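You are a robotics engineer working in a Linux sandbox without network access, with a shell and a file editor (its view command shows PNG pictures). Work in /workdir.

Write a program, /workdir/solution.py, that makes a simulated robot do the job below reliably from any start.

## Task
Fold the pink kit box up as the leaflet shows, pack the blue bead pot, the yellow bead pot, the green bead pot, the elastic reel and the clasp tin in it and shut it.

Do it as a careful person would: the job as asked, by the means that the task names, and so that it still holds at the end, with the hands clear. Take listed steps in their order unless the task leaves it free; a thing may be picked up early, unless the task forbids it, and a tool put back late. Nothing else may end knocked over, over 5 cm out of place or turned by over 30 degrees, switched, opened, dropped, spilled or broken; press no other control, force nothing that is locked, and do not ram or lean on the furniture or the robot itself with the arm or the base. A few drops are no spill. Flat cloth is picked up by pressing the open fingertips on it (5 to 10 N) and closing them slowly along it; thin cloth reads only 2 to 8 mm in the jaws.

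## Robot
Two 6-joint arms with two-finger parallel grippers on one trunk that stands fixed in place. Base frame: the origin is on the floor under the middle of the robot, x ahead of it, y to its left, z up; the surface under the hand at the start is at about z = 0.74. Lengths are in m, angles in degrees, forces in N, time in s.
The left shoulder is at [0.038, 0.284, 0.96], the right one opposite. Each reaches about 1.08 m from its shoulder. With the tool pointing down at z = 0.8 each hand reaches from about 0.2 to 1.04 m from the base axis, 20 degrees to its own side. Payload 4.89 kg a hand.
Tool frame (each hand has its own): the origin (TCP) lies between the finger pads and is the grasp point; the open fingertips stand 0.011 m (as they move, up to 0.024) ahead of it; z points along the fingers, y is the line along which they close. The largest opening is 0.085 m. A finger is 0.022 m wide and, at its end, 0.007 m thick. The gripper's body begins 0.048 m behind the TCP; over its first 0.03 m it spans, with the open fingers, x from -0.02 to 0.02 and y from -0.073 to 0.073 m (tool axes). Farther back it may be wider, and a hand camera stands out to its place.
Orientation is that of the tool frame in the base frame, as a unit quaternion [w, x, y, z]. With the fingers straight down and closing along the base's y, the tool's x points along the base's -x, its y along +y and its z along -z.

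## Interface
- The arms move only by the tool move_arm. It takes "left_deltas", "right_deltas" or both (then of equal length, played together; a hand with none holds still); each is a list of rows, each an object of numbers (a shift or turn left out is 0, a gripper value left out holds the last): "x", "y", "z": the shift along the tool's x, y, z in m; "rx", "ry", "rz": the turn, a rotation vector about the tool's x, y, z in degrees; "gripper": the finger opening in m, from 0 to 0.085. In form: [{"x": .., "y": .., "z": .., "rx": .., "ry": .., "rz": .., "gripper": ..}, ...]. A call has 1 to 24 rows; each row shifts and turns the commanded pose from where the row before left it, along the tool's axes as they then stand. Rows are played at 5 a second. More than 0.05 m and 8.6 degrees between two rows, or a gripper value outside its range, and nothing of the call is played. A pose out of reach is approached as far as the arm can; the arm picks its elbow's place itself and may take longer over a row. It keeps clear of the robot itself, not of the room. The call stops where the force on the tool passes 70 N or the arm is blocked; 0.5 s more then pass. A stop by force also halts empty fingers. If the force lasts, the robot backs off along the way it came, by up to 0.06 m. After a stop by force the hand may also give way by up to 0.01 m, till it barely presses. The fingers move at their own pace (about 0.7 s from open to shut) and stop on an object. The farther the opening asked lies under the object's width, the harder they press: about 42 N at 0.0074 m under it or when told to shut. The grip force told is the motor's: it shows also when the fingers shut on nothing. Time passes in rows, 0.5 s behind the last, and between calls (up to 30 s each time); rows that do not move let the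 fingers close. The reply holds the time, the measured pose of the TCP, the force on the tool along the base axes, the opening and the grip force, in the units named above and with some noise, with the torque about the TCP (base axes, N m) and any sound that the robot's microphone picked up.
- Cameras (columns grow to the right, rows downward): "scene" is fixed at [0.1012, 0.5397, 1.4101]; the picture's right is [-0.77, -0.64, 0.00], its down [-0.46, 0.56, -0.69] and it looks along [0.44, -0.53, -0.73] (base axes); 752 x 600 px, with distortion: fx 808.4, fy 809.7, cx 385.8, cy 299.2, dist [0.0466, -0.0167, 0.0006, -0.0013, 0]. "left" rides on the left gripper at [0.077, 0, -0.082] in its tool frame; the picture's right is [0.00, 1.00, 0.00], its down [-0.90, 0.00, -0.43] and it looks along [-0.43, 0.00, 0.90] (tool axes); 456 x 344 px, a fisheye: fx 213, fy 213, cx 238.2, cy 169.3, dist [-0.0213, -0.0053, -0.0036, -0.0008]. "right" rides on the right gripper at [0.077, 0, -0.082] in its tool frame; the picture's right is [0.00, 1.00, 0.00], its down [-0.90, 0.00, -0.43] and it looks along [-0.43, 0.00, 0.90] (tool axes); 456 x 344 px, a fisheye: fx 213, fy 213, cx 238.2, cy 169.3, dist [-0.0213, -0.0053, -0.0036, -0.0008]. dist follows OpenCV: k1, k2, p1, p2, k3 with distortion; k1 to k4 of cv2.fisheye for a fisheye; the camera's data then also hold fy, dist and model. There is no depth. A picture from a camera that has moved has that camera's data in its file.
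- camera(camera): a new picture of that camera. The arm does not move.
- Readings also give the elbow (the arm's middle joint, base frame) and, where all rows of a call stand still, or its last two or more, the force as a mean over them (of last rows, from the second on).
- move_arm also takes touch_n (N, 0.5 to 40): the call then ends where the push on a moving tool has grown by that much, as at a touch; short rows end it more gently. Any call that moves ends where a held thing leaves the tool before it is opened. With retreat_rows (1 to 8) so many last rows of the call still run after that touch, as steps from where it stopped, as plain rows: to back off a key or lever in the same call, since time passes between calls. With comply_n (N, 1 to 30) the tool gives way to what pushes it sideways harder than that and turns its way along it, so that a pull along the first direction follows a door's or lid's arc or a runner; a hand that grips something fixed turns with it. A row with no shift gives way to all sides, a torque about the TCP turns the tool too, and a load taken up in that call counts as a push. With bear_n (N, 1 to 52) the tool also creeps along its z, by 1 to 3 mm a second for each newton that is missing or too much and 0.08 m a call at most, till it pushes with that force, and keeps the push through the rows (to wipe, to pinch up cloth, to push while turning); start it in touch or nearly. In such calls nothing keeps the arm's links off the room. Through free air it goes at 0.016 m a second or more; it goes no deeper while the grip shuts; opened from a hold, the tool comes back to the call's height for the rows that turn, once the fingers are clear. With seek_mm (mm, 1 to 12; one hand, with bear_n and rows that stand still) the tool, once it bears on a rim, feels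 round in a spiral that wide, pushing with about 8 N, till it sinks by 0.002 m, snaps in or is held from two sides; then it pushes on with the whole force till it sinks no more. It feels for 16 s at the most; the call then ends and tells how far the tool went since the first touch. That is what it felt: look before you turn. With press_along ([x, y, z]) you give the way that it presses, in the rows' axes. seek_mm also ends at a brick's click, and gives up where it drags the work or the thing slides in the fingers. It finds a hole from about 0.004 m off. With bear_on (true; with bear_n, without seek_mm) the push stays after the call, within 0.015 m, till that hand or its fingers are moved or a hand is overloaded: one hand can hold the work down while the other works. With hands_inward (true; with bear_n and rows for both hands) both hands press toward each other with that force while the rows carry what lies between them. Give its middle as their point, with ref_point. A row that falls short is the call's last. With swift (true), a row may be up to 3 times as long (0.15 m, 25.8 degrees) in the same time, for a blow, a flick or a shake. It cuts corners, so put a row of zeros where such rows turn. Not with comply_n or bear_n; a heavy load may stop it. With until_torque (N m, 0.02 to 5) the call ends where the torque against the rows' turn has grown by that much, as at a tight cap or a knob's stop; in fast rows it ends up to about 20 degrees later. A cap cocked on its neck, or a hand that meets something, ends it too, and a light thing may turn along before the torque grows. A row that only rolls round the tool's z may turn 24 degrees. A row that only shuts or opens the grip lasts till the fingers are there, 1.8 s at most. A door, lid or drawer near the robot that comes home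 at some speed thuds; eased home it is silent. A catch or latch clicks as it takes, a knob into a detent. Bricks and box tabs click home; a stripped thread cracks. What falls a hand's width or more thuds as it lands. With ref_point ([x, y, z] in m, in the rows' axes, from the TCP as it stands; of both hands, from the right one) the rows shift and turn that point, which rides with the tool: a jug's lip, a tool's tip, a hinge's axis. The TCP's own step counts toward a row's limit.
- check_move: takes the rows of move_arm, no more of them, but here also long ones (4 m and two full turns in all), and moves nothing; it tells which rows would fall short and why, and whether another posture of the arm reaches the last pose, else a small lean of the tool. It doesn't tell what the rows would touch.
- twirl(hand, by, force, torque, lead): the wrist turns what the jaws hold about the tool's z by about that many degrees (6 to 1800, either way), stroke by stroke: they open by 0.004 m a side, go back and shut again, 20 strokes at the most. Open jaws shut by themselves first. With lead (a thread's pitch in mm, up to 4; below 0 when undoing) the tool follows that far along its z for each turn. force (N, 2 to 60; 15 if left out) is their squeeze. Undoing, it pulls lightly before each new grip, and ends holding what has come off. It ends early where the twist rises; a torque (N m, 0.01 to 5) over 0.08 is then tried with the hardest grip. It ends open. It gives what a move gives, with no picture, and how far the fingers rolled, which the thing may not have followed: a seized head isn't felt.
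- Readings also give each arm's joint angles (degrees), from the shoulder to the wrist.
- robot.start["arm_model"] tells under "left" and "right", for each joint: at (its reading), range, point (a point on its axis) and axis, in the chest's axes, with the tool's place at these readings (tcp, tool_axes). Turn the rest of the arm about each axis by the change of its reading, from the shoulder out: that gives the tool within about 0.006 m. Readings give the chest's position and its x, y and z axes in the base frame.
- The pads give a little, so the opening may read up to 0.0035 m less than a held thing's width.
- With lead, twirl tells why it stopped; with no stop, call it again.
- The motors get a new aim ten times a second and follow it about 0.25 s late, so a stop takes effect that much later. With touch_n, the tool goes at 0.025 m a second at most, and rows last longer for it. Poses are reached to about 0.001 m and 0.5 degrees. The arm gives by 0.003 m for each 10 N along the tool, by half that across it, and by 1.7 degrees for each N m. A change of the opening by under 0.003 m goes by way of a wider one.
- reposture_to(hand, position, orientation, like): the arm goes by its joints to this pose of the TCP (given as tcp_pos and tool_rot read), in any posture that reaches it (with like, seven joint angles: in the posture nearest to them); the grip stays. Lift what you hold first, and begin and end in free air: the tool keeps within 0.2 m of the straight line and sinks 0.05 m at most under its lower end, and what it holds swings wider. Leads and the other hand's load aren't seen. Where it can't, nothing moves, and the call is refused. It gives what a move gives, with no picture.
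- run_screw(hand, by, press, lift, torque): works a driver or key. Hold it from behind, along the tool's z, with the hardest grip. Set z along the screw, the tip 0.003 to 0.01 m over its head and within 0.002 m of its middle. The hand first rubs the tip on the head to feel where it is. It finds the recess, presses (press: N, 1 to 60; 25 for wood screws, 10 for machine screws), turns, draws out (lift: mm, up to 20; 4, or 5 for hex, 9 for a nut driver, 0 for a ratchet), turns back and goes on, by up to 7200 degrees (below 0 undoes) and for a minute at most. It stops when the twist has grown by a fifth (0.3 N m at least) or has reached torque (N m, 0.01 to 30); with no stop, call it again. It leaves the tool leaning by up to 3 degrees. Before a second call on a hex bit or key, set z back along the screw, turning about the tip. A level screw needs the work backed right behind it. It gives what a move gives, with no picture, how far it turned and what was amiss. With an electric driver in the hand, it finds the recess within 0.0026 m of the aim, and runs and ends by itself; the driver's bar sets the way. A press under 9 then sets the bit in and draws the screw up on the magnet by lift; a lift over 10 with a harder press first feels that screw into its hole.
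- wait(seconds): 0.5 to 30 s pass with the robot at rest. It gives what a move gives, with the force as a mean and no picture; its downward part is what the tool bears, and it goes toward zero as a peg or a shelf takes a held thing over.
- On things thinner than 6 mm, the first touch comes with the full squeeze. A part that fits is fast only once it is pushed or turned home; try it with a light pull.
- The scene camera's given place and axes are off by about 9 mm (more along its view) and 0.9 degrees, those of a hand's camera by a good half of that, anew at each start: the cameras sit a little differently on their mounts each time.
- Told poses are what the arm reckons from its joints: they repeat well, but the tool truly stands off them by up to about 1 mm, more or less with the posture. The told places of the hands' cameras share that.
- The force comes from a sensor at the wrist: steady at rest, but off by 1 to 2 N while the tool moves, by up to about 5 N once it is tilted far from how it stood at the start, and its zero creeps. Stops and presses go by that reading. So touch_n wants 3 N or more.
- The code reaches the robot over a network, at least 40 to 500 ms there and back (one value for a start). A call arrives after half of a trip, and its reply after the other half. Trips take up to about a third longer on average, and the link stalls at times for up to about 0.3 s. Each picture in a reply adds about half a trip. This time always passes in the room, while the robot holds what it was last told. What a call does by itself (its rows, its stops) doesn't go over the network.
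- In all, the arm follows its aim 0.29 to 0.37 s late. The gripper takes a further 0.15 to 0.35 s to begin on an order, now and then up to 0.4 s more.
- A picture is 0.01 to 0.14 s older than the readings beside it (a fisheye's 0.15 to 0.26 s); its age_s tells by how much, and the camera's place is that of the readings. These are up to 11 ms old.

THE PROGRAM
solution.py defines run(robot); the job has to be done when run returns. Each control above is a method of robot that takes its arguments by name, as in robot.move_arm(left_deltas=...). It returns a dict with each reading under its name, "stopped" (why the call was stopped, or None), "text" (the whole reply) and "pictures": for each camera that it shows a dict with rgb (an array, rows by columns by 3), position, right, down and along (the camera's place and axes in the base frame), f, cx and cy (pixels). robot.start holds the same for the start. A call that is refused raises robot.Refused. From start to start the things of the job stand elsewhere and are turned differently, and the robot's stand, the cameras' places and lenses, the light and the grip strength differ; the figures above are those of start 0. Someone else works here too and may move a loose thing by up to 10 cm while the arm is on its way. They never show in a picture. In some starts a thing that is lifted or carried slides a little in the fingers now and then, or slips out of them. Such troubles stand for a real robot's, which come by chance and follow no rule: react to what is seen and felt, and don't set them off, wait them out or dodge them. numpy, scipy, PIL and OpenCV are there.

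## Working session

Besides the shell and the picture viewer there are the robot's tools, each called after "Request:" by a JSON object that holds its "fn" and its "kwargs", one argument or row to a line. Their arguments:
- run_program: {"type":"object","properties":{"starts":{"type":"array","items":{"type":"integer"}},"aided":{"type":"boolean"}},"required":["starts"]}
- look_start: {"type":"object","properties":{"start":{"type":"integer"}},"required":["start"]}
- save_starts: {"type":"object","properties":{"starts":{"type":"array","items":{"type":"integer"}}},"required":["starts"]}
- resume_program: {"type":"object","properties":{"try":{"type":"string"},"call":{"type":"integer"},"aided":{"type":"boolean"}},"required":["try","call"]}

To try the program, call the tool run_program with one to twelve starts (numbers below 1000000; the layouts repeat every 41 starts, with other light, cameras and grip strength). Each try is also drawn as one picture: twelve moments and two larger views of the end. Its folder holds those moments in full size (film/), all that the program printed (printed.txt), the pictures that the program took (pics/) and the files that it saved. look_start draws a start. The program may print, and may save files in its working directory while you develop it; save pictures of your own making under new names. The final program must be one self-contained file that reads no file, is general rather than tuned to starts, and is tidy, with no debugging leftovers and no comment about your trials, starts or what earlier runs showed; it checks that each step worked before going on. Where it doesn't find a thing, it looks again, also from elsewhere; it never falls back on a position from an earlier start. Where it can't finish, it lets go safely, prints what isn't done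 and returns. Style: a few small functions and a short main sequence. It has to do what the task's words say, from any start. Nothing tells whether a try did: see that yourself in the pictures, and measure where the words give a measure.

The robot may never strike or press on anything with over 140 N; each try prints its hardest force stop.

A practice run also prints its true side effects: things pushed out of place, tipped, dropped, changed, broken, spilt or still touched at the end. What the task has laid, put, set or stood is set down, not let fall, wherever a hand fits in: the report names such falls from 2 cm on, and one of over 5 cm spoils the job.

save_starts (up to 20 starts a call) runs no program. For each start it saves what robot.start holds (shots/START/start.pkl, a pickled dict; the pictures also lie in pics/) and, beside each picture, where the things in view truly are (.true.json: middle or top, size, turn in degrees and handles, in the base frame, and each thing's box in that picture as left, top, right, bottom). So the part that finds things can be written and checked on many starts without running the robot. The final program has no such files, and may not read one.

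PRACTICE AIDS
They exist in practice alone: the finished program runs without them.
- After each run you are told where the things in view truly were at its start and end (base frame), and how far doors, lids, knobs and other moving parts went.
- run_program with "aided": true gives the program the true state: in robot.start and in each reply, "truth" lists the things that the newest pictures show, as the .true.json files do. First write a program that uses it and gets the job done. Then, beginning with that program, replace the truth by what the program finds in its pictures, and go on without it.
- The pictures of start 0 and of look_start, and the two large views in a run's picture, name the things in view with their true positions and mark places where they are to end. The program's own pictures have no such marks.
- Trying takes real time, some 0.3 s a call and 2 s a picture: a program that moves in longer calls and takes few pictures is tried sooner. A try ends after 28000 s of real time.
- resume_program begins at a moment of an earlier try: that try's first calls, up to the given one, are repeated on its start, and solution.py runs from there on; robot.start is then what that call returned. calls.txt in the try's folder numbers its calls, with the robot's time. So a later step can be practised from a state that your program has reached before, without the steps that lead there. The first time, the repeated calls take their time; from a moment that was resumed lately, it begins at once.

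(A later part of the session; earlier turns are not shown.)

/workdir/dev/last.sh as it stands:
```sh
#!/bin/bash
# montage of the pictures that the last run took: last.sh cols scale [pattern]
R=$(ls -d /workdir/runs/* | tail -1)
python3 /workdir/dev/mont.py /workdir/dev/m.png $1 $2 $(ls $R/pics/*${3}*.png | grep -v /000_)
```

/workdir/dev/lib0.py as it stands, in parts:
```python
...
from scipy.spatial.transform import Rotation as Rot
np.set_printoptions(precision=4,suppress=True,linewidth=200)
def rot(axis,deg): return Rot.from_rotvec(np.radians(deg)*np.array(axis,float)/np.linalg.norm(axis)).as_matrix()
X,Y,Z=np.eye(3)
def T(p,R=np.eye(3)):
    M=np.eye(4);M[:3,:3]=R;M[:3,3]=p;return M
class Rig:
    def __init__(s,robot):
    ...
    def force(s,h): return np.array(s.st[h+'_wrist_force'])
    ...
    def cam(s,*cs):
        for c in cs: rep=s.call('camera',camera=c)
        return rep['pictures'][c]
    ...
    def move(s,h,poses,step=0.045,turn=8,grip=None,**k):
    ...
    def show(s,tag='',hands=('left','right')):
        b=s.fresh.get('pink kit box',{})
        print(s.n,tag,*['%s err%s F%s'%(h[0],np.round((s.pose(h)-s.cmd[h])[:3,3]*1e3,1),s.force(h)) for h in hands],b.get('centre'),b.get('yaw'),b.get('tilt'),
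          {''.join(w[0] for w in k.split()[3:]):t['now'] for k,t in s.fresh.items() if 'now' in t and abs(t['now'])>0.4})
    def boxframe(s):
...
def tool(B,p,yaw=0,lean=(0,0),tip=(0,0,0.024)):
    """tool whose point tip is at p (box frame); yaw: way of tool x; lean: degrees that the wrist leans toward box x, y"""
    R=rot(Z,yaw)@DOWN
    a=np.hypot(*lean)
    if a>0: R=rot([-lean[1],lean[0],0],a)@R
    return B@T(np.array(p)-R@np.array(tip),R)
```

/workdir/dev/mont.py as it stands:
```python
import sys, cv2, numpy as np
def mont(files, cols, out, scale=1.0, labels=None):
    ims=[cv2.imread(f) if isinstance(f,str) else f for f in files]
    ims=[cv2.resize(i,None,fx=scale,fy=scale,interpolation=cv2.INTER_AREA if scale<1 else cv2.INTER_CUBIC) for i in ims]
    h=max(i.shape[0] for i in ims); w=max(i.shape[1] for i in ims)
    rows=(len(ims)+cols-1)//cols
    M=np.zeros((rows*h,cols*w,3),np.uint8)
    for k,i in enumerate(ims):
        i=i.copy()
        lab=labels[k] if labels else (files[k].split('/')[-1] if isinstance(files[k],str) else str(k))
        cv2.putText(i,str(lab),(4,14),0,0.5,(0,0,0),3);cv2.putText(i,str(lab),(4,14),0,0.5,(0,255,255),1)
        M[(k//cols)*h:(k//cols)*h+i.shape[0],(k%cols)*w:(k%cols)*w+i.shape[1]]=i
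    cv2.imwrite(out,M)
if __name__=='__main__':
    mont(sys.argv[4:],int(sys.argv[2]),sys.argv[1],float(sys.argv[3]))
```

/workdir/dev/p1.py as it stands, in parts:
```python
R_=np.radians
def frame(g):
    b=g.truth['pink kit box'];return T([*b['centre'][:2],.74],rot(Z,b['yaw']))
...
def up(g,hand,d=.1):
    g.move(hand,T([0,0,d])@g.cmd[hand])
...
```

Request:
{"fn": "run_program", "kwargs": {
  "starts": [32],
  "aided": true
}}

```text
start 32: the program ran to its end; ended at 197 s after 59 calls; force stops 0; side effects: kit box is still touched; picture: runs/019_start32/film.png
truly, at the start (base frame, m): pink kit box middle [0.425, 0.013, 0.741], turned -179.0 degrees; bead pot middle [0.56, 0.255, 0.748], turned 164.0 degrees; pink kit box inside top [0.425, 0.011, 0.743], turned -179.0 degrees; bead pot middle [0.601, 0.151, 0.748], turned -125.0 degrees; bead pot middle [0.597, 0.046, 0.748], turned 159.0 degrees; elastic reel middle [0.632, -0.039, 0.748], turned -80.0 degrees; clasp tin middle [0.632, -0.172, 0.748], turned 91.0 degrees; leaflet middle [0.784, 0.071, 0.873], turned -89.0 degrees; pink kit box left lid wing middle [0.519, -0.197, 0.741], turned to 0.0 degrees (shut 90.0, open 0.0); pink kit box left back ear middle [0.528, -0.092, 0.741], turned to 0.0 degrees (shut 90.0, open 0.0); pink kit box left front ear middle [0.525, 0.122, 0.741], turned to -0.0 degrees (shut 90.0, open 0.0); pink kit box lid middle [0.427, -0.195, 0.741], turned to -0.0 degrees (shut 90.0, open 0.0); pink kit box left side middle [0.527, 0.014, 0.741], turned to -0.0 degrees (shut 90.0, open 0.0); pink kit box back wall middle [0.426, -0.094, 0.741], turned to -0.0 degrees (shut 90.0, open 0.0); orange t-shirt middle [0.487, 0.474, 0.77], its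 own corners (two of the hem, then the upper outer ends) [[0.505, 0.467, 0.745], [0.471, 0.525, 0.745], [0.449, 0.561, 0.749], [0.553, 0.401, 0.745]], the middle of its top edge [0.487, 0.589, 0.745], 24% lying open; pink kit box lid flap middle [0.429, -0.292, 0.741], turned to -0.0 degrees (shut 90.0, open 0.0)
truly, at the end (base frame, m): pink kit box middle [0.428, 0.013, 0.741], turned -179.0 degrees; bead pot middle [0.56, 0.255, 0.748], turned 164.0 degrees; pink kit box inside top [0.428, 0.012, 0.743], turned -179.0 degrees; bead pot middle [0.601, 0.151, 0.748], turned -125.0 degrees; bead pot middle [0.597, 0.046, 0.748], turned 159.0 degrees; elastic reel middle [0.632, -0.039, 0.748], turned -80.0 degrees; clasp tin middle [0.632, -0.172, 0.748], turned 91.0 degrees; pink kit box right back ear middle [0.373, -0.07, 0.772], turned to 79.9 degrees (shut 90.0, open 0.0); pink kit box left back ear middle [0.485, -0.07, 0.772], turned to 79.1 degrees (shut 90.0, open 0.0); pink kit box back wall middle [0.429, -0.093, 0.741], turned to 0.1 degrees (shut 90.0, open 0.0); pink kit box right side middle [0.345, 0.012, 0.766], turned to 75.7 degrees (shut 90.0, open 0.0); pink kit box left side middle [0.511, 0.014, 0.766], turned to 76.0 degrees (shut 90.0, open 0.0); pink kit box right front ear middle [0.372, 0.099, 0.773], turned to 73.2 degrees (shut 90.0, open 0.0); pink kit box left front ear middle [0.482, 0.101, 0.773], turned to 73.0 degrees (shut 90.0, open 0.0); pink kit box inner wall middle [0.426, 0.177, 0.742], turned to -0.0 degrees (shut 90.0, open 0.0); pink kit box front wall middle [0.427, 0.12, 0.742], turned to 0.1 degrees (shut 90.0, open 0.0)
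truly, parts that move: pink kit box left lid wing turns from 90 (shut) to 0 (open) degrees: 0 at the start, 0 to 0 on the way, 0 at the end; pink kit box left back ear turns from 90 (shut) to 0 (open) degrees: 0 at the start, -0.6 to 153.2 on the way, 79.1 at the end; pink kit box left front ear turns from 90 (shut) to 0 (open) degrees: -0 at the start, -0.6 to 141.8 on the way, 73 at the end; pink kit box lid turns from 90 (shut) to 0 (open) degrees: -0 at the start, -0.3 to -0 on the way, -0.1 at the end; pink kit box left side turns from 90 (shut) to 0 (open) degrees: -0 at the start, -0 to 134.5 on the way, 76 at the end; pink kit box back wall turns from 90 (shut) to 0 (open) degrees: -0 at the start, -0 to 0.4 on the way, 0.1 at the end; pink kit box lid flap turns from 90 (shut) to 0 (open) degrees: -0 at the start, -0 to -0 on the way, -0 at the end; pink kit box inner wall turns from 90 (shut) to 0 (open) degrees: -0 at the start, -0 to -0 on the way, -0 at the end
7  l err[-5.3  1.5 -0.9] F[-14.5   2.6   3.1] r err[ 3.6 -0.9 13. ] F[ 4.6 -1.8 33.6] [0.429, 0.013, 0.741] -180.0 0 {'rs': 35.1}
10 max l err[-0.7 -0.4  1.2] F[-2.7 -0.9  2.7] [0.429, 0.013, 0.741] -180.0 0 {'rs': 134.2}
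11 dwell l err[-0.7 -0.3  1.2] F[-2.7 -0.4  3. ] [0.429, 0.014, 0.741] -180.0 0 {'rs': 134.3}
12 dwell l err[-0.7 -0.2  1.2] F[-2.3  0.   2.9] [0.429, 0.014, 0.741] -180.0 0 {'rs': 134.3}
13 dwell l err[-0.7 -0.1  1.1] F[-3.   0.2  3.4] [0.429, 0.014, 0.741] -180.0 0 {'rs': 134.3}
14 free [0.429, 0.014, 0.741] -180.0 0 {'rs': 79.9}
21  l err[3.7 0.8 2.4] F[10.   2.5  1.6] r err[-0.4 -0.6 13.2] F[-3.5 -1.3 38.2] [0.427, 0.014, 0.741] -180.0 0 {'ls': 40.1, 'rs': 79.8}
24 max l err[ 0.9 -0.   2. ] F[3.1 0.5 2.2] [0.427, 0.014, 0.741] -180.0 0 {'ls': 134.1, 'rs': 79.8, 'lbe': -0.5}
25 dwell l err[0.8 0.1 1.8] F[ 2.5 -0.3  2.5] [0.427, 0.014, 0.741] -180.0 0 {'ls': 134.4, 'rs': 79.8, 'lbe': -0.5}
26 dwell l err[0.8 0.2 1.8] F[2.8 0.3 2.6] [0.427, 0.014, 0.741] -179.0 0 {'ls': 134.5, 'rs': 79.8, 'lbe': -0.6, 'lfe': -0.5}
27 dwell l err[0.9 0.2 1.8] F[3.1 0.4 2.8] [0.427, 0.014, 0.741] -179.0 0 {'ls': 134.5, 'rs': 79.8, 'lbe': -0.6, 'lfe': -0.6}
28 free [0.427, 0.014, 0.741] -179.0 0 {'ls': 80.0, 'rs': 79.8, 'lbe': -0.6, 'lfe': -0.6}
36 ear l err[0.2 0.6 0.2] F[ 1.   0.8 -0.7] [0.427, 0.014, 0.741] -179.0 0 {'rfe': 142.3, 'rs': 77.8, 'ls': 80.0, 'lbe': -0.6}
37 free [0.427, 0.014, 0.741] -179.0 0 {'rfe': 73.3, 'ls': 80.0, 'rs': 77.5, 'lbe': -0.6}
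39 ear l err[-0.1  0.5 -0.1] F[-1.1  0.8  0. ] [0.427, 0.014, 0.741] -179.0 0 {'lfe': 141.8, 'ls': 78.4, 'rs': 77.5, 'lbe': -0.6, 'rfe': 73.3}
40 free [0.427, 0.014, 0.741] -179.0 0 {'lfe': 73.0, 'rs': 77.5, 'ls': 77.6, 'lbe': -0.6}
48 ear r err[-0.7 -0.5  0.6] F[ 0.8 -1.3 -0.2] [0.428, 0.013, 0.741] -179.0 0 {'rbe': 154.4, 'rs': 75.8, 'lfe': 73.0, 'rfe': 73.2, 'ls': 77.6}
49 free [0.428, 0.013, 0.741] -179.0 0 {'rbe': 79.9, 'lfe': 73.0, 'rfe': 73.2, 'ls': 77.6, 'rs': 75.7}
51 ear r err[0.5 0.  0.2] F[ 0.  -0.7  0.7] [0.428, 0.013, 0.741] -179.0 0 {'lbe': 153.2, 'ls': 76.5, 'lfe': 73.0, 'rfe': 73.2, 'rs': 75.7, 'rbe': 79.9}
52 free [0.428, 0.013, 0.741] -179.0 0 {'lbe': 79.1, 'lfe': 73.0, 'rfe': 73.2, 'ls': 76.0, 'rs': 75.7, 'rbe': 79.9}
59 held l err[0.3 0.7 0.3] F[ 0.   0.1 -0.1] r err[ 0.3 -1.1 12.7] F[-4.9 -2.7 32.1] [0.428, 0.013, 0.741] -179.0 0 {'rbe': 79.9, 'lbe': 79.1, 'rs': 75.7, 'ls': 76.0, 'rfe': 73.2, 'lfe': 73.0}
```

```bash
cd /workdir; head -20 runs/019*/printed.txt | cut -c1-250; tail -2 runs/019*/calls.txt; bash dev/last.sh 3 1
```

```text
7  l err[-5.3  1.5 -0.9] F[-14.5   2.6   3.1] r err[ 3.6 -0.9 13. ] F[ 4.6 -1.8 33.6] [0.429, 0.013, 0.741] -180.0 0 {'rs': 35.1}
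10 max l err[-0.7 -0.4  1.2] F[-2.7 -0.9  2.7] [0.429, 0.013, 0.741] -180.0 0 {'rs': 134.2}
11 dwell l err[-0.7 -0.3  1.2] F[-2.7 -0.4  3. ] [0.429, 0.014, 0.741] -180.0 0 {'rs': 134.3}
12 dwell l err[-0.7 -0.2  1.2] F[-2.3  0.   2.9] [0.429, 0.014, 0.741] -180.0 0 {'rs': 134.3}
13 dwell l err[-0.7 -0.1  1.1] F[-3.   0.2  3.4] [0.429, 0.014, 0.741] -180.0 0 {'rs': 134.3}
14 free [0.429, 0.014, 0.741] -180.0 0 {'rs': 79.9}
21  l err[3.7 0.8 2.4] F[10.   2.5  1.6] r err[-0.4 -0.6 13.2] F[-3.5 -1.3 38.2] [0.427, 0.014, 0.741] -180.0 0 {'ls': 40.1, 'rs': 79.8}
24 max l err[ 0.9 -0.   2. ] F[3.1 0.5 2.2] [0.427, 0.014, 0.741] -180.0 0 {'ls': 134.1, 'rs': 79.8, 'lbe': -0.5}
25 dwell l err[0.8 0.1 1.8] F[ 2.5 -0.3  2.5] [0.427, 0.014, 0.741] -180.0 0 {'ls': 134.4, 'rs': 79.8, 'lbe': -0.5}
26 dwell l err[0.8 0.2 1.8] F[2.8 0.3 2.6] [0.427, 0.014, 0.741] -179.0 0 {'ls': 134.5, 'rs': 79.8, 'lbe': -0.6, 'lfe': -0.5}
27 dwell l err[0.9 0.2 1.8] F[3.1 0.4 2.8] [0.427, 0.014, 0.741] -179.0 0 {'ls': 134.5, 'rs': 79.8, 'lbe': -0.6, 'lfe': -0.6}
28 free [0.427, 0.014, 0.741] -179.0 0 {'ls': 80.0, 'rs': 79.8, 'lbe': -0.6, 'lfe': -0.6}
36 ear l err[0.2 0.6 0.2] F[ 1.   0.8 -0.7] [0.427, 0.014, 0.741] -179.0 0 {'rfe': 142.3, 'rs': 77.8, 'ls': 80.0, 'lbe': -0.6}
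37 free [0.427, 0.014, 0.741] -179.0 0 {'rfe': 73.3, 'ls': 80.0, 'rs': 77.5, 'lbe': -0.6}
39 ear l err[-0.1  0.5 -0.1] F[-1.1  0.8  0. ] [0.427, 0.014, 0.741] -179.0 0 {'lfe': 141.8, 'ls': 78.4, 'rs': 77.5, 'lbe': -0.6, 'rfe': 73.3}
40 free [0.427, 0.014, 0.741] -179.0 0 {'lfe': 73.0, 'rs': 77.5, 'ls': 77.6, 'lbe': -0.6}
48 ear r err[-0.7 -0.5  0.6] F[ 0.8 -1.3 -0.2] [0.428, 0.013, 0.741] -179.0 0 {'rbe': 154.4, 'rs': 75.8, 'lfe': 73.0, 'rfe': 73.2, 'ls': 77.6}
49 free [0.428, 0.013, 0.741] -179.0 0 {'rbe': 79.9, 'lfe': 73.0, 'rfe': 73.2, 'ls': 77.6, 'rs': 75.7}
51 ear r err[0.5 0.  0.2] F[ 0.  -0.7  0.7] [0.428, 0.013, 0.741] -179.0 0 {'lbe': 153.2, 'ls': 76.5, 'lfe': 73.0, 'rfe': 73.2, 'rs': 75.7, 'rbe': 79.9}
52 free [0.428, 0.013, 0.741] -179.0 0 {'lbe': 79.1, 'lfe': 73.0, 'rfe': 73.2, 'ls': 76.0, 'rs': 75.7, 'rbe': 79.9}
58 196.6 s move_arm
59 196.8 s camera
```

```bash
cd /workdir
cat >> dev/p1.py <<'E'
def front(g,hand,B):
    f=lambda y,z:tool(B,[0,-y,z],yaw=-90,tip=(-.011,0,.0235))
    r=.1045
    g.move(hand,[f(.197,.1),f(.197,.02),f(.197,.003)])
    g.move(hand,[f(.191,-.0005),f(.179,-.0005)],step=.003);g.show('in')
    g.move(hand,[f(.0815+r*np.cos(a)-.007,r*np.sin(a)) for a in R_(np.arange(2,41,2))]);g.show('40',[hand])
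    g.move(hand,[f(.0815+q*np.cos(a),q*np.sin(a)) for a,q in zip(R_(np.linspace(48,90,8)),np.linspace(.097,.085,8))]);g.show('90',[hand])
    g.move(hand,[f(.0815+.085*np.cos(a),.085*np.sin(a)) for a in R_([75,60,45])]+[f(.19,.06),f(.19,.12)],step=.02);g.show('free',[])
def roll(g,hand,B):
    gap=.035
    b=lambda y,z,lean=15:tool(B,[0,y,z],yaw=0,lean=(0,-lean),tip=(0,-gap/2-.0065,.0225))
    a=lambda y,z,lean,gap=gap:tool(B,[0,y,z],yaw=0,lean=(0,-lean),tip=(0,gap/2,.0230))
    g.move(hand,[b(-.18,.12)]*3+[b(-.18,.053)],grip=gap)
    g.move(hand,[b(-.083-.09*np.cos(t),.09*np.sin(t)) for t in R_(np.linspace(35,90,8))]);g.show('wall',[hand])
    for t0,t1 in ((0,45),(45,85)):
        g.move(hand,[b(-.078+.033*np.sin(t),.054+.036*np.cos(t)) for t in R_(np.linspace(t0,t1,6))]);g.show('over',[hand])
    g.cam('right')
    g.move(hand,a(-.084,.03,8),step=.004);g.show('down',[hand])
    g.move(hand,a(-.084,.018,0),step=.004);g.show('down',[hand])
    g.cam('right')
    for gp in (.026,.018,.012,.007):
        g.move(hand,a(-.084,.018,0,max(gp,.011)),grip=gp);g.show('gap %s %s'%(g.st[hand+'_finger_gap'],g.st[hand+'_grasp_force']),[hand])
    g.move(hand,g.cmd[hand],grip=.03);up(g,hand,.06);g.show('free',[]);g.cam('right',hand)
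E
cat > dev/e.py <<'E'
def run(robot):
    g=Rig(robot);g.cmd['right']=T([0,0,-.0127])@g.cmd['right']
    B=frame(g)
    front(g,'left',B);roll(g,'left',B)
E
cat dev/lib0.py dev/p1.py dev/e.py > solution.py
```

```text
(no output)
```

Request:
{"fn": "resume_program", "kwargs": {
  "try": "019_start32",
  "call": 59,
  "aided": true
}}

```text
start 32: the program ran to its end; ended at 234 s after 21 calls; force stops 0; side effects: kit box is still touched; picture: runs/020_start32/film.png
truly, at the start (base frame, m): pink kit box middle [0.425, 0.013, 0.741], turned -179.0 degrees; bead pot middle [0.56, 0.255, 0.748], turned 164.0 degrees; pink kit box inside top [0.425, 0.011, 0.743], turned -179.0 degrees; bead pot middle [0.601, 0.151, 0.748], turned -125.0 degrees; bead pot middle [0.597, 0.046, 0.748], turned 159.0 degrees; elastic reel middle [0.632, -0.039, 0.748], turned -80.0 degrees; clasp tin middle [0.632, -0.172, 0.748], turned 91.0 degrees; leaflet middle [0.784, 0.071, 0.873], turned -89.0 degrees; pink kit box left lid wing middle [0.519, -0.197, 0.741], turned to 0.0 degrees (shut 90.0, open 0.0); pink kit box left back ear middle [0.528, -0.092, 0.741], turned to 0.0 degrees (shut 90.0, open 0.0); pink kit box left front ear middle [0.525, 0.122, 0.741], turned to -0.0 degrees (shut 90.0, open 0.0); pink kit box lid middle [0.427, -0.195, 0.741], turned to -0.0 degrees (shut 90.0, open 0.0); pink kit box left side middle [0.527, 0.014, 0.741], turned to -0.0 degrees (shut 90.0, open 0.0); pink kit box back wall middle [0.426, -0.094, 0.741], turned to -0.0 degrees (shut 90.0, open 0.0); orange t-shirt middle [0.487, 0.474, 0.77], its own corners (two of the hem, then the upper outer ends) [[0.505, 0.467, 0.745], [0.471, 0.525, 0.745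], [0.449, 0.561, 0.749], [0.553, 0.401, 0.745]], the middle of its top edge [0.487, 0.589, 0.745], 24% lying open; pink kit box lid flap middle [0.429, -0.292, 0.741], turned to -0.0 degrees (shut 90.0, open 0.0)
truly, at the end (base frame, m): pink kit box middle [0.429, 0.012, 0.741], turned -179.0 degrees; bead pot middle [0.56, 0.255, 0.748], turned 164.0 degrees; pink kit box inside top [0.429, 0.011, 0.743], turned -179.0 degrees; bead pot middle [0.601, 0.151, 0.748], turned -125.0 degrees; bead pot middle [0.597, 0.046, 0.748], turned 159.0 degrees; elastic reel middle [0.632, -0.039, 0.748], turned -80.0 degrees; clasp tin middle [0.632, -0.172, 0.748], turned 91.0 degrees; pink kit box right back ear middle [0.374, -0.071, 0.772], turned to 79.8 degrees (shut 90.0, open 0.0); pink kit box left back ear middle [0.486, -0.07, 0.772], turned to 79.1 degrees (shut 90.0, open 0.0); pink kit box back wall middle [0.431, -0.094, 0.742], turned to 0.3 degrees (shut 90.0, open 0.0); pink kit box right side middle [0.346, 0.011, 0.766], turned to 75.7 degrees (shut 90.0, open 0.0); pink kit box right front ear middle [0.372, 0.098, 0.773], turned to 73.2 degrees (shut 90.0, open 0.0); pink kit box left side middle [0.512, 0.014, 0.766], turned to 76.0 degrees (shut 90.0, open 0.0); pink kit box left front ear middle [0.483, 0.1, 0.773], turned to 72.9 degrees (shut 90.0, open 0.0); pink kit box front wall middle [0.427, 0.119, 0.742], turned to 0.1 degrees (shut 90.0, open 0.0); pink kit box wall top middle [0.427, 0.148, 0.742], turned to 2.9 degrees (shut 90.0, open 0.0)
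truly, parts that move: pink kit box left lid wing turns from 90 (shut) to 0 (open) degrees: 0 at the start, 0 to 0 on the way, 0 at the end; pink kit box left back ear turns from 90 (shut) to 0 (open) degrees: 0 at the start, -0.6 to 153.2 on the way, 79.1 at the end; pink kit box left front ear turns from 90 (shut) to 0 (open) degrees: -0 at the start, -0.6 to 141.8 on the way, 72.9 at the end; pink kit box lid turns from 90 (shut) to 0 (open) degrees: -0 at the start, -0.3 to -0 on the way, -0.1 at the end; pink kit box left side turns from 90 (shut) to 0 (open) degrees: -0 at the start, -0 to 134.5 on the way, 76 at the end; pink kit box back wall turns from 90 (shut) to 0 (open) degrees: -0 at the start, -0 to 0.4 on the way, 0.3 at the end; pink kit box lid flap turns from 90 (shut) to 0 (open) degrees: -0 at the start, -0 to -0 on the way, -0 at the end; pink kit box inner wall turns from 90 (shut) to 0 (open) degrees: -0 at the start, -1.6 to -0 on the way, -1.6 at the end
2 in l err[-0.1  6.1  0.6] F[-0.3 20.4  3.1] r err[ 0.6 -0.8 12.8] F[-3.2 -6.3 31. ] [0.428, 0.012, 0.741] -179.0 0 {'rbe': 79.9, 'lbe': 79.1, 'rs': 75.7, 'ls': 76.0, 'rfe': 73.2}
3 40 l err[-0.2 -0.1 -0.5] F[ 0.1  0.4 -0.3] [0.429, 0.012, 0.741] -179.0 0 {'rbe': 79.8, 'lbe': 79.1, 'rs': 75.7, 'ls': 76.0, 'iw': -1.6, 'wt': 2.9, 'rfe': 73.2}
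4 90 l err[-0.8 -0.8 -0.9] F[-0.6  0.2 -0.3] [0.429, 0.012, 0.741] -179.0 0 {'rbe': 79.8, 'lbe': 79.1, 'rs': 75.7, 'ls': 76.0, 'rfe': 73.2, 'lfe': 72.9, 'wt': 2.9}
5 free [0.429, 0.012, 0.741] -179.0 0 {'rbe': 79.8, 'lbe': 79.1, 'rs': 75.7, 'ls': 76.0, 'rfe': 73.2, 'lfe': 72.9, 'iw': -1.6}
7 wall l err[-0.  -0.3 -0.6] F[ 0.1  0.2 -0.3] [0.429, 0.012, 0.741] -179.0 0 {'rbe': 79.8, 'lbe': 79.1, 'rs': 75.7, 'ls': 76.0, 'rfe': 73.2, 'lfe': 72.9, 'wt': 2.9}
8 over l err[-0.4 -0.1 -0.9] F[-0.2 -0.3 -0.3] [0.429, 0.012, 0.741] -179.0 0 {'rbe': 79.8, 'lbe': 79.1, 'rfe': 73.2, 'lfe': 72.9, 'rs': 75.7, 'ls': 76.0, 'wt': 2.9}
9 over l err[-0.3 -0.  -0.8] F[-0.1  0.3 -0.6] [0.429, 0.012, 0.741] -179.0 0 {'rfe': 73.2, 'lfe': 72.9, 'rbe': 79.8, 'lbe': 79.1, 'rs': 75.7, 'ls': 76.0, 'wt': 2.9}
11 down l err[-0.5  0.5 -0.2] F[-0.1  0.4  0.6] [0.429, 0.012, 0.741] -179.0 0 {'rfe': 73.2, 'lfe': 72.9, 'rbe': 79.8, 'lbe': 79.1, 'wt': 2.9, 'rs': 75.7, 'ls': 76.0}
12 down l err[-0.6 -0.1 -0.8] F[-0.4  0.8  0.1] [0.429, 0.012, 0.741] -179.0 0 {'rfe': 73.2, 'lfe': 72.9, 'wt': 2.9, 'rbe': 79.8, 'lbe': 79.1, 'rs': 75.7, 'ls': 76.0}
14 gap 0.026 0.0 l err[-0.8 -0.2 -0.6] F[-0.1  0.3 -0.2] [0.429, 0.012, 0.741] -179.0 0 {'rfe': 73.2, 'lfe': 72.9, 'wt': 2.9, 'rbe': 79.8, 'lbe': 79.1, 'rs': 75.7, 'ls': 76.0}
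15 gap 0.018 0.1 l err[-0.9  0.  -0.3] F[ 0.5 -0.4 -0.6] [0.429, 0.012, 0.741] -179.0 0 {'rfe': 73.2, 'lfe': 72.9, 'wt': 2.9, 'rbe': 79.8, 'lbe': 79.1, 'rs': 75.7, 'ls': 76.0}
16 gap 0.02 1.8 l err[-0.9 -0.2 -0.7] F[ 0.  -0.2 -0.2] [0.429, 0.012, 0.741] -179.0 0 {'rfe': 73.2, 'lfe': 72.9, 'wt': 2.9, 'rbe': 79.8, 'lbe': 79.1, 'rs': 75.7, 'ls': 76.0}
17 gap 0.0072 0.0 l err[-0.   0.1 -0.5] F[-0.8 -0.5 -0.6] [0.429, 0.012, 0.741] -179.0 0 {'rfe': 73.2, 'lfe': 72.9, 'wt': 2.9, 'rbe': 79.8, 'lbe': 79.1, 'rs': 75.7, 'ls': 76.0}
19 free [0.429, 0.012, 0.741] -179.0 0 {'rbe': 79.8, 'lbe': 79.1, 'rs': 75.7, 'rfe': 73.2, 'ls': 76.0, 'lfe': 72.9, 'wt': 2.9}
```

```bash
cd /workdir; head -5 runs/020*/printed.txt | cut -c1-250; tail -1 runs/020*/calls.txt; bash dev/last.sh 2 1.3
```

```text
2 in l err[-0.1  6.1  0.6] F[-0.3 20.4  3.1] r err[ 0.6 -0.8 12.8] F[-3.2 -6.3 31. ] [0.428, 0.012, 0.741] -179.0 0 {'rbe': 79.9, 'lbe': 79.1, 'rs': 75.7, 'ls': 76.0, 'rfe': 73.2}
3 40 l err[-0.2 -0.1 -0.5] F[ 0.1  0.4 -0.3] [0.429, 0.012, 0.741] -179.0 0 {'rbe': 79.8, 'lbe': 79.1, 'rs': 75.7, 'ls': 76.0, 'iw': -1.6, 'wt': 2.9, 'rfe': 73.2}
4 90 l err[-0.8 -0.8 -0.9] F[-0.6  0.2 -0.3] [0.429, 0.012, 0.741] -179.0 0 {'rbe': 79.8, 'lbe': 79.1, 'rs': 75.7, 'ls': 76.0, 'rfe': 73.2, 'lfe': 72.9, 'wt': 2.9}
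5 free [0.429, 0.012, 0.741] -179.0 0 {'rbe': 79.8, 'lbe': 79.1, 'rs': 75.7, 'ls': 76.0, 'rfe': 73.2, 'lfe': 72.9, 'iw': -1.6}
7 wall l err[-0.  -0.3 -0.6] F[ 0.1  0.2 -0.3] [0.429, 0.012, 0.741] -179.0 0 {'rbe': 79.8, 'lbe': 79.1, 'rs': 75.7, 'ls': 76.0, 'rfe': 73.2, 'lfe': 72.9, 'wt': 2.9}
80 234.2 s camera
```

View /workdir/dev/m.png

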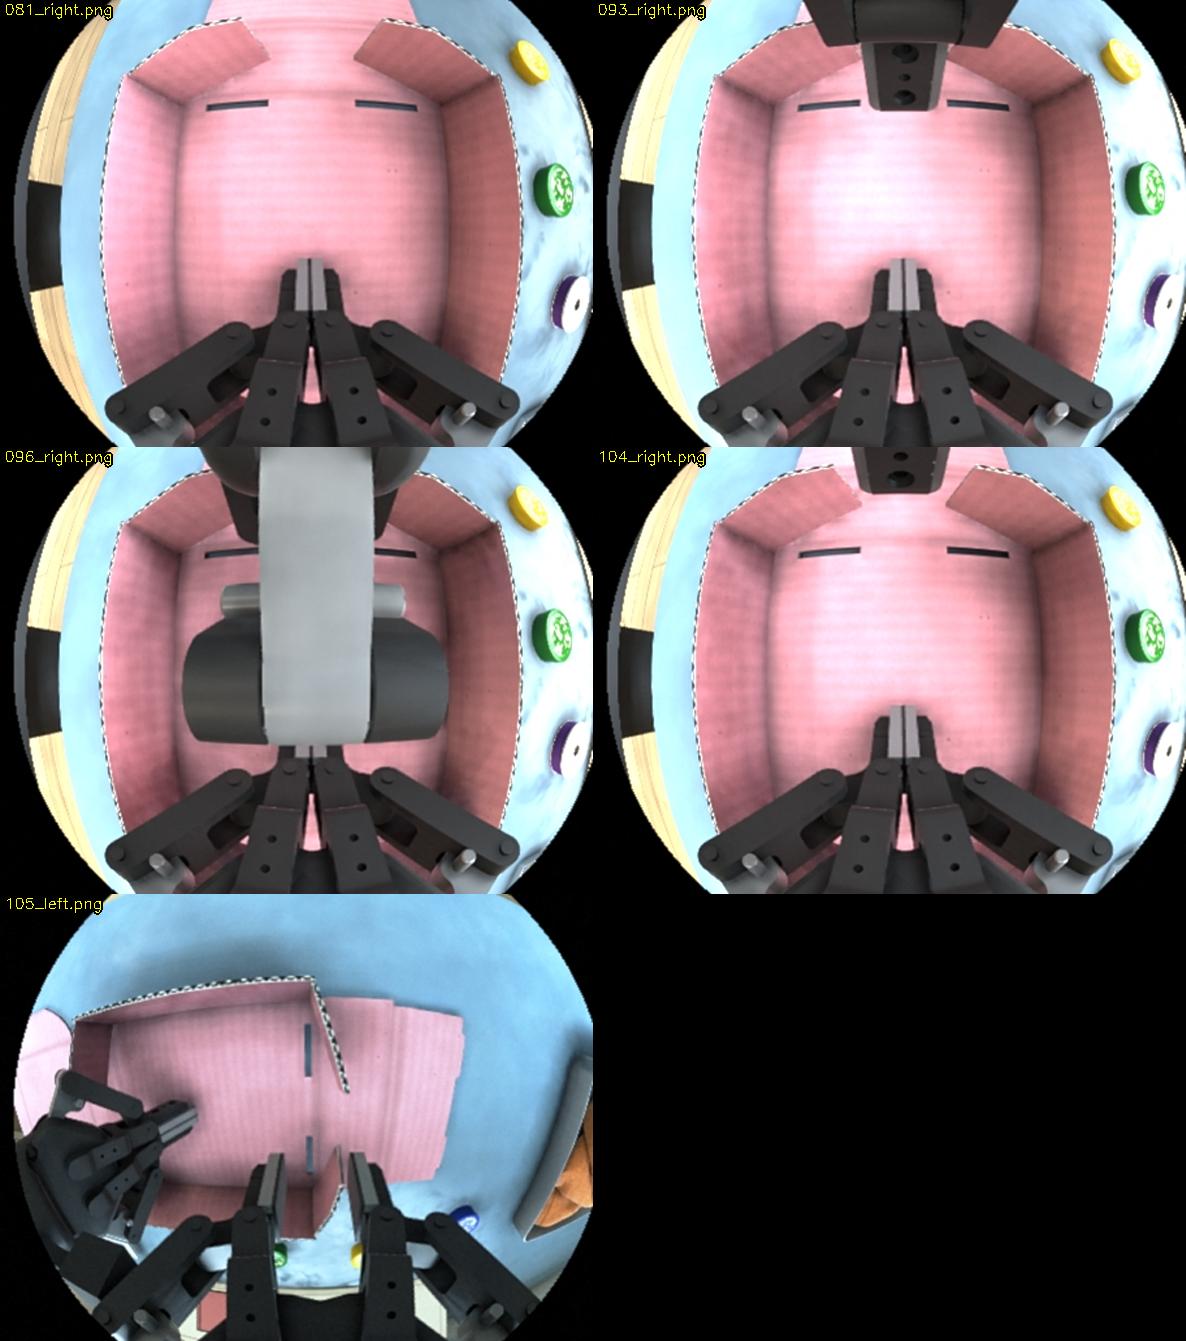

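```bash
cd /workdir; python3 - <<'E'
s=open('dev/lib0.py').read()
s=s.replace("np.set_printoptions(precision=4,suppress=True,linewidth=200)\n","np.set_printoptions(precision=4,suppress=True,linewidth=200)\nimport builtins\ndef print(*a):\n    with open('log.txt','a') as f: builtins.print(*a,file=f)\nKEYS=None\n")
s=s.replace("""b.get('centre'),b.get('yaw'),b.get('tilt'),
          {''.join(w[0] for w in k.split()[3:]):t['now'] for k,t in s.fresh.items() if 'now' in t and abs(t['now'])>0.4})""","""s.changes())
    def changes(s):
        now={''.join(w[0] for w in k.split()[3:]):t['now'] for k,t in s.fresh.items() if 'now' in t}
        b=s.fresh.get('pink kit box')
        if b: now['box']=(*b['centre'],b['yaw'],b['tilt'])
        old=s.__dict__.setdefault('old',{})
        ch={k:v for k,v in now.items() if k not in old or (v!=old[k] if k=='box' else abs(v-old[k])>.45)}
        old.update(ch)
        return ' '.join('%s=%s'%kv for kv in sorted(ch.items()))""")
open('dev/lib0.py','w').write(s)
E
cat > dev/log.sh <<'E'
#!/bin/bash
R=$(ls -d /workdir/runs/* | tail -1); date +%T; cat $(find $R -name log.txt) | cut -c1-${1:-220}; tail -1 $R/calls.txt
E
cat > dev/e.py <<'E'
def run(robot):
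    g=Rig(robot);g.cmd['right']=T([0,0,-.0127])@g.cmd['right']
    B=frame(g);hand='left'
    f=lambda y,z:tool(B,[0,-y,z],yaw=-90,tip=(-.011,0,.0235))
    r=.1045
    g.move(hand,[f(.197,.1),f(.197,.02),f(.197,.003)]);g.cam('left')
    print(list(g.fresh))
    for y in (.189,.186,.184,.182):
        g.move(hand,f(y,-.0005),step=.003);g.show('in %s'%y,[hand])
    for a in R_([1,2,3,4,6,8,11,15,20,25,30,40]):
        g.move(hand,f(.0815+r*np.cos(a)-.004,r*np.sin(a)),step=.003);g.show('a %.0f'%np.degrees(a),[hand])
E
cat dev/lib0.py dev/p1.py dev/e.py > solution.py
```

```text
(no output)
```

Request:
{"fn": "resume_program", "kwargs": {
  "try": "019_start32",
  "call": 59,
  "aided": true
}}

```text
start 32: the program ran to its end; ended at 219 s after 18 calls; force stops 0; side effects: kit box is still touched; kit box inner is still touched; picture: runs/021_start32/film.png
truly, at the start (base frame, m): pink kit box middle [0.425, 0.013, 0.741], turned -179.0 degrees; bead pot middle [0.56, 0.255, 0.748], turned 164.0 degrees; pink kit box inside top [0.425, 0.011, 0.743], turned -179.0 degrees; bead pot middle [0.601, 0.151, 0.748], turned -125.0 degrees; bead pot middle [0.597, 0.046, 0.748], turned 159.0 degrees; elastic reel middle [0.632, -0.039, 0.748], turned -80.0 degrees; clasp tin middle [0.632, -0.172, 0.748], turned 91.0 degrees; leaflet middle [0.784, 0.071, 0.873], turned -89.0 degrees; pink kit box left lid wing middle [0.519, -0.197, 0.741], turned to 0.0 degrees (shut 90.0, open 0.0); pink kit box left back ear middle [0.528, -0.092, 0.741], turned to 0.0 degrees (shut 90.0, open 0.0); pink kit box left front ear middle [0.525, 0.122, 0.741], turned to -0.0 degrees (shut 90.0, open 0.0); pink kit box lid middle [0.427, -0.195, 0.741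], turned to -0.0 degrees (shut 90.0, open 0.0); pink kit box left side middle [0.527, 0.014, 0.741], turned to -0.0 degrees (shut 90.0, open 0.0); pink kit box back wall middle [0.426, -0.094, 0.741], turned to -0.0 degrees (shut 90.0, open 0.0); orange t-shirt middle [0.487, 0.474, 0.77], its own corners (two of the hem, then the upper outer ends) [[0.505, 0.467, 0.745], [0.471, 0.525, 0.745], [0.449, 0.561, 0.749], [0.553, 0.401, 0.745]], the middle of its top edge [0.487, 0.589, 0.745], 24% lying open; pink kit box lid flap middle [0.429, -0.292, 0.741], turned to -0.0 degrees (shut 90.0, open 0.0)
truly, at the end (base frame, m): pink kit box middle [0.429, 0.013, 0.741], turned -179.0 degrees; bead pot middle [0.56, 0.255, 0.748], turned 164.0 degrees; pink kit box inside top [0.429, 0.011, 0.743], turned -179.0 degrees; bead pot middle [0.601, 0.151, 0.748], turned -125.0 degrees; bead pot middle [0.597, 0.046, 0.748], turned 159.0 degrees; elastic reel middle [0.632, -0.039, 0.748], turned -80.0 degrees; clasp tin middle [0.632, -0.172, 0.748], turned 91.0 degrees; pink kit box inner wall middle [0.427, 0.158, 0.788], turned to 13.5 degrees (shut 90.0, open 0.0); pink kit box wall top middle [0.427, 0.142, 0.765], turned to 19.1 degrees (shut 90.0, open 0.0); pink kit box right back ear middle [0.374, -0.071, 0.772], turned to 79.8 degrees (shut 90.0, open 0.0); pink kit box left back ear middle [0.486, -0.07, 0.772], turned to 79.1 degrees (shut 90.0, open 0.0); pink kit box back wall middle [0.43, -0.094, 0.741], turned to 0.2 degrees (shut 90.0, open 0.0); pink kit box right side middle [0.346, 0.011, 0.766], turned to 75.7 degrees (shut 90.0, open 0.0); pink kit box left side middle [0.511, 0.014, 0.766], turned to 76.0 degrees (shut 90.0, open 0.0); pink kit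 box front wall middle [0.427, 0.117, 0.752], turned to 25.0 degrees (shut 90.0, open 0.0); pink kit box right front ear middle [0.372, 0.099, 0.773], turned to 73.2 degrees (shut 90.0, open 0.0)
truly, parts that move: pink kit box left lid wing turns from 90 (shut) to 0 (open) degrees: 0 at the start, 0 to 0 on the way, 0 at the end; pink kit box left back ear turns from 90 (shut) to 0 (open) degrees: 0 at the start, 0 to 79.1 on the way, 79.1 at the end; pink kit box left front ear turns from 90 (shut) to 0 (open) degrees: -0 at the start, -0 to 73 on the way, 73 at the end; pink kit box lid turns from 90 (shut) to 0 (open) degrees: -0 at the start, -0 to -0 on the way, -0 at the end; pink kit box left side turns from 90 (shut) to 0 (open) degrees: -0 at the start, -0 to 76 on the way, 76 at the end; pink kit box back wall turns from 90 (shut) to 0 (open) degrees: -0 at the start, -0 to 0.2 on the way, 0.2 at the end; pink kit box lid flap turns from 90 (shut) to 0 (open) degrees: -0 at the start, -0 to -0 on the way, -0 at the end; pink kit box right back ear turns from 90 (shut) to 0 (open) degrees: 79.9 at the start, 79.8 to 79.9 on the way, 79.8 at the end
```

```bash
cd /workdir; bash dev/log.sh 420
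```

```text
12:29:12
['pink kit box', 'bead pot', 'pink kit box inside', 'elastic reel', 'clasp tin', 'pink kit box inner wall', 'pink kit box wall top', 'pink kit box right back ear', 'pink kit box left back ear', 'pink kit box back wall', 'pink kit box right side', 'pink kit box left side', 'pink kit box front wall', 'pink kit box right front ear']
3 in 0.189 l err[0.2 0.  0.4] F[-0.1  1.   2.6] box=(0.428, 0.013, 0.741, -179.0, 0) bw=0.2 fw=0.1 iw=-0.0 lbe=79.1 ls=76.0 rbe=79.9 rfe=73.2 rs=75.7 wt=-0.0
4 in 0.186 l err[0.  0.8 0.4] F[-0.5  4.8  2.2] 
5 in 0.184 l err[0.  2.7 0.5] F[0.6 7.7 2.8] 
6 in 0.182 l err[-0.   4.4  0.5] F[-0.9 14.   3.5] 
7 a 1 l err[-0.   4.1 -1. ] F[ 0.2 13.3 -0.9] 
8 a 2 l err[ 0.1  4.  -1.2] F[-0.3 13.8 -0.1] fw=1.1
9 a 3 l err[ 0.1  3.9 -0.5] F[ 1.7 12.5  0.5] fw=1.8 iw=0.8 wt=1.1
10 a 4 l err[ 0.1  3.9 -0.5] F[ 0.1 12.2 -0.2] iw=1.4 wt=1.7
11 a 6 l err[-0.   3.6 -0.8] F[-0.7 11.8  0.3] iw=3.3 wt=3.7
12 a 8 l err[-0.   3.4 -0.2] F[0.9 9.5 0.3] fw=3.2 iw=4.6 wt=5.0
13 a 11 l err[0.  3.1 0.2] F[0.3 9.1 0.4] fw=4.0 iw=7.0 wt=7.4
14 a 15 l err[0.  2.6 0.2] F[1.  7.2 0.1] fw=6.0 iw=9.2 wt=9.8
15 a 20 l err[ 0.1  2.3 -0. ] F[2.3 6.6 1. ] box=(0.429, 0.013, 0.741, -179.0, 0) fw=8.8 iw=11.3 wt=12.1
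16 a 25 l err[-0.   1.7 -0.3] F[0.5 6.1 0.5] fw=12.7 iw=12.3 wt=13.4
17 a 30 l err[ 0.   1.7 -0.5] F[0.4 6.  0.9] fw=16.6 iw=13.4 wt=14.7
18 a 40 l err[ 0.2  0.4 -0.5] F[-1.   3.9 -0.3] fw=24.9 wt=19.1
77 218.9 s move_arm
```

```bash
cd /workdir; python3 - <<'E'
s=open('dev/p1.py').read()
a=s.index("    g.move(hand,[f(.191,-.0005)");b=s.index("def roll")
s=s[:a]+'''    g.move(hand,[f(.191,-.0005),f(.182,-.0005)],step=.003);g.cam(hand);g.show('in')
    g.move(hand,[f(.0815+r*np.cos(a)-.004-.012*a,r*np.sin(a)) for a in R_([1,2,3,4,6,8,10,12,14,17,20,23,26,30])]);g.show('30',[hand])
    g.move(hand,f(.12,.06),step=.006);g.show('60',[hand])
    g.move(hand,f(.084,.06),step=.006);g.show('90',[hand])
    g.move(hand,[f(.17,.05),f(.17,.12)],step=.02);g.show('free',[])
'''+s[b:]
s=s.replace("    g.cam('right')\n    g.move(hand,a(-.084,.03,8)","    g.cam('right',hand)\n    g.move(hand,a(-.084,.03,8)").replace("    g.cam('right')\n    for gp","    g.cam(hand)\n    for gp")
open('dev/p1.py','w').write(s)
E
cat > dev/e.py <<'E'
def run(robot):
    g=Rig(robot);g.cmd['right']=T([0,0,-.0127])@g.cmd['right']
    B=frame(g)
    front(g,'left',B);roll(g,'left',B)
E
cat dev/lib0.py dev/p1.py dev/e.py > solution.py
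```

```text
(no output)
```

Request:
{"fn": "resume_program", "kwargs": {
  "try": "019_start32",
  "call": 59,
  "aided": true
}}

```text
start 32: the program ran to its end; ended at 235 s after 24 calls; force stops 0; side effects: kit box is still touched; picture: runs/022_start32/film.png
truly, at the start (base frame, m): pink kit box middle [0.425, 0.013, 0.741], turned -179.0 degrees; bead pot middle [0.56, 0.255, 0.748], turned 164.0 degrees; pink kit box inside top [0.425, 0.011, 0.743], turned -179.0 degrees; bead pot middle [0.601, 0.151, 0.748], turned -125.0 degrees; bead pot middle [0.597, 0.046, 0.748], turned 159.0 degrees; elastic reel middle [0.632, -0.039, 0.748], turned -80.0 degrees; clasp tin middle [0.632, -0.172, 0.748], turned 91.0 degrees; leaflet middle [0.784, 0.071, 0.873], turned -89.0 degrees; pink kit box left lid wing middle [0.519, -0.197, 0.741], turned to 0.0 degrees (shut 90.0, open 0.0); pink kit box left back ear middle [0.528, -0.092, 0.741], turned to 0.0 degrees (shut 90.0, open 0.0); pink kit box left front ear middle [0.525, 0.122, 0.741], turned to -0.0 degrees (shut 90.0, open 0.0); pink kit box lid middle [0.427, -0.195, 0.741], turned to -0.0 degrees (shut 90.0, open 0.0); pink kit box left side middle [0.527, 0.014, 0.741], turned to -0.0 degrees (shut 90.0, open 0.0); pink kit box back wall middle [0.426, -0.094, 0.741], turned to -0.0 degrees (shut 90.0, open 0.0); orange t-shirt middle [0.487, 0.474, 0.77], its own corners (two of the hem, then the upper outer ends) [[0.505, 0.467, 0.745], [0.471, 0.525, 0.745], [0.449, 0.561, 0.749], [0.553, 0.401, 0.745]], the middle of its top edge [0.487, 0.589, 0.745], 24% lying open; pink kit box lid flap middle [0.429, -0.292, 0.741], turned to -0.0 degrees (shut 90.0, open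 0.0)
truly, at the end (base frame, m): pink kit box middle [0.429, 0.013, 0.741], turned -179.0 degrees; bead pot middle [0.56, 0.255, 0.748], turned 164.0 degrees; pink kit box inside top [0.429, 0.012, 0.743], turned -179.0 degrees; bead pot middle [0.601, 0.151, 0.748], turned -125.0 degrees; bead pot middle [0.597, 0.046, 0.748], turned 159.0 degrees; elastic reel middle [0.632, -0.039, 0.748], turned -80.0 degrees; clasp tin middle [0.632, -0.172, 0.748], turned 91.0 degrees; pink kit box right back ear middle [0.374, -0.071, 0.772], turned to 79.8 degrees (shut 90.0, open 0.0); pink kit box left back ear middle [0.486, -0.07, 0.772], turned to 79.1 degrees (shut 90.0, open 0.0); pink kit box back wall middle [0.43, -0.093, 0.742], turned to 0.3 degrees (shut 90.0, open 0.0); pink kit box right side middle [0.346, 0.012, 0.766], turned to 75.7 degrees (shut 90.0, open 0.0); pink kit box left side middle [0.511, 0.014, 0.766], turned to 76.0 degrees (shut 90.0, open 0.0); pink kit box right front ear middle [0.372, 0.099, 0.773], turned to 73.2 degrees (shut 90.0, open 0.0); pink kit box left front ear middle [0.483, 0.101, 0.773], turned to 72.9 degrees (shut 90.0, open 0.0); pink kit box front wall middle [0.428, 0.12, 0.741], turned to -0.0 degrees (shut 90.0, open 0.0); pink kit box wall top middle [0.427, 0.148, 0.742], turned to 7.8 degrees (shut 90.0, open 0.0)
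truly, parts that move: pink kit box left lid wing turns from 90 (shut) to 0 (open) degrees: 0 at the start, 0 to 0 on the way, 0 at the end; pink kit box left back ear turns from 90 (shut) to 0 (open) degrees: 0 at the start, 0 to 79.1 on the way, 79.1 at the end; pink kit box left front ear turns from 90 (shut) to 0 (open) degrees: -0 at the start, -0 to 73 on the way, 72.9 at the end; pink kit box lid turns from 90 (shut) to 0 (open) degrees: -0 at the start, -0 to -0 on the way, -0 at the end; pink kit box left side turns from 90 (shut) to 0 (open) degrees: -0 at the start, -0 to 76 on the way, 76 at the end; pink kit box back wall turns from 90 (shut) to 0 (open) degrees: -0 at the start, -0 to 0.3 on the way, 0.3 at the end; pink kit box lid flap turns from 90 (shut) to 0 (open) degrees: -0 at the start, -0 to -0 on the way, -0 at the end; pink kit box right back ear turns from 90 (shut) to 0 (open) degrees: 79.9 at the start, 79.8 to 79.9 on the way, 79.8 at the end
```

```bash
cd /workdir; bash dev/log.sh; bash dev/last.sh 3 1
```

```text
12:31:20
3 in l err[-0.1  4.4  0.4] F[-0.6 13.9  3.3] r err[ 0.1  0.  12.7] F[-4.2 -3.3 31.2] box=(0.428, 0.013, 0.741, -179.0, 0) bw=0.2 fw=-0.0 iw=-0.0 lbe=79.1 ls=76.0 rbe=79.9 rfe=73.2 rs=75.7 wt=-0.0
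4 30 l err[-0.6 -0.1 -0.4] F[-0.4  0.4 -0.5] wt=7.8
5 60 l err[-0.7  0.2 -0.2] F[-0.3  0.4 -0.5] 
6 90 l err[-0.3  0.  -0.8] F[-0.4  0.9 -0.2] lfe=73.0
7 free 
9 wall l err[-0.4 -0.1 -0.9] F[0.1 0.8 0. ] box=(0.429, 0.013, 0.741, -179.0, 0)
10 over l err[-1.2  0.  -0.9] F[-0.1  0.4 -1.1] 
11 over l err[-0.  -0.2 -0.4] F[0.3 0.6 0.3] 
14 down l err[-0.7  0.4  0.1] F[-0.1  0.8  0.2] 
15 down l err[-0.4  0.2 -0.8] F[-0.4  0.9 -0.1] 
17 gap 0.026 0.0 l err[-0.9  0.  -0.3] F[0.  0.3 0.2] 
18 gap 0.018 0.0 l err[-0.3 -0.1 -0.6] F[ 0.1 -0.2 -0.4] 
19 gap 0.0116 0.0 l err[-0.2 -0.2 -0.8] F[-0.2 -0.3 -0.1] 
20 gap 0.0072 0.0 l err[-0.6  0.2 -0.5] F[-0.6 -0.3 -0.1] 
22 free 
83 234.5 s camera
```

```bash
cd /workdir; python3 - <<'E'
s=open('dev/p1.py').read()
a=s.index("    g.move(hand,[f(.197,.1),f(.197,.02)");b=s.index("def roll")
s=s[:a]+'''    for k in range(4):
        g.move(hand,[f(.197,.07),f(.197,.02),f(.197,.003)]);g.cam(hand)
        g.move(hand,[f(.191,-.0005),f(.182,-.0005)],step=.003);g.show('in')
        g.move(hand,[f(.0815+r*np.cos(a)-.004-.006*a,r*np.sin(a)) for a in R_([1,2,3,4,6,8,10,12,14,17,20])]);g.show('20',[hand])
        g.move(hand,[f(.0815+r*np.cos(a)-.004-.006*a,r*np.sin(a)) for a in R_([23,26,30])]+[f(.12,.06)],step=.006);g.show('60',[hand])
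        if np.linalg.norm(g.force(hand))>2: break
    else: raise Exception('no lift')
    g.move(hand,f(.084,.06),step=.006);g.show('90',[hand])
    g.move(hand,[f(.17,.05),f(.17,.12)],step=.02);g.show('free',[])
'''+s[b:]
open('dev/p1.py','w').write(s)
E
cat dev/lib0.py dev/p1.py dev/e.py > solution.py
```

```text
(no output)
```

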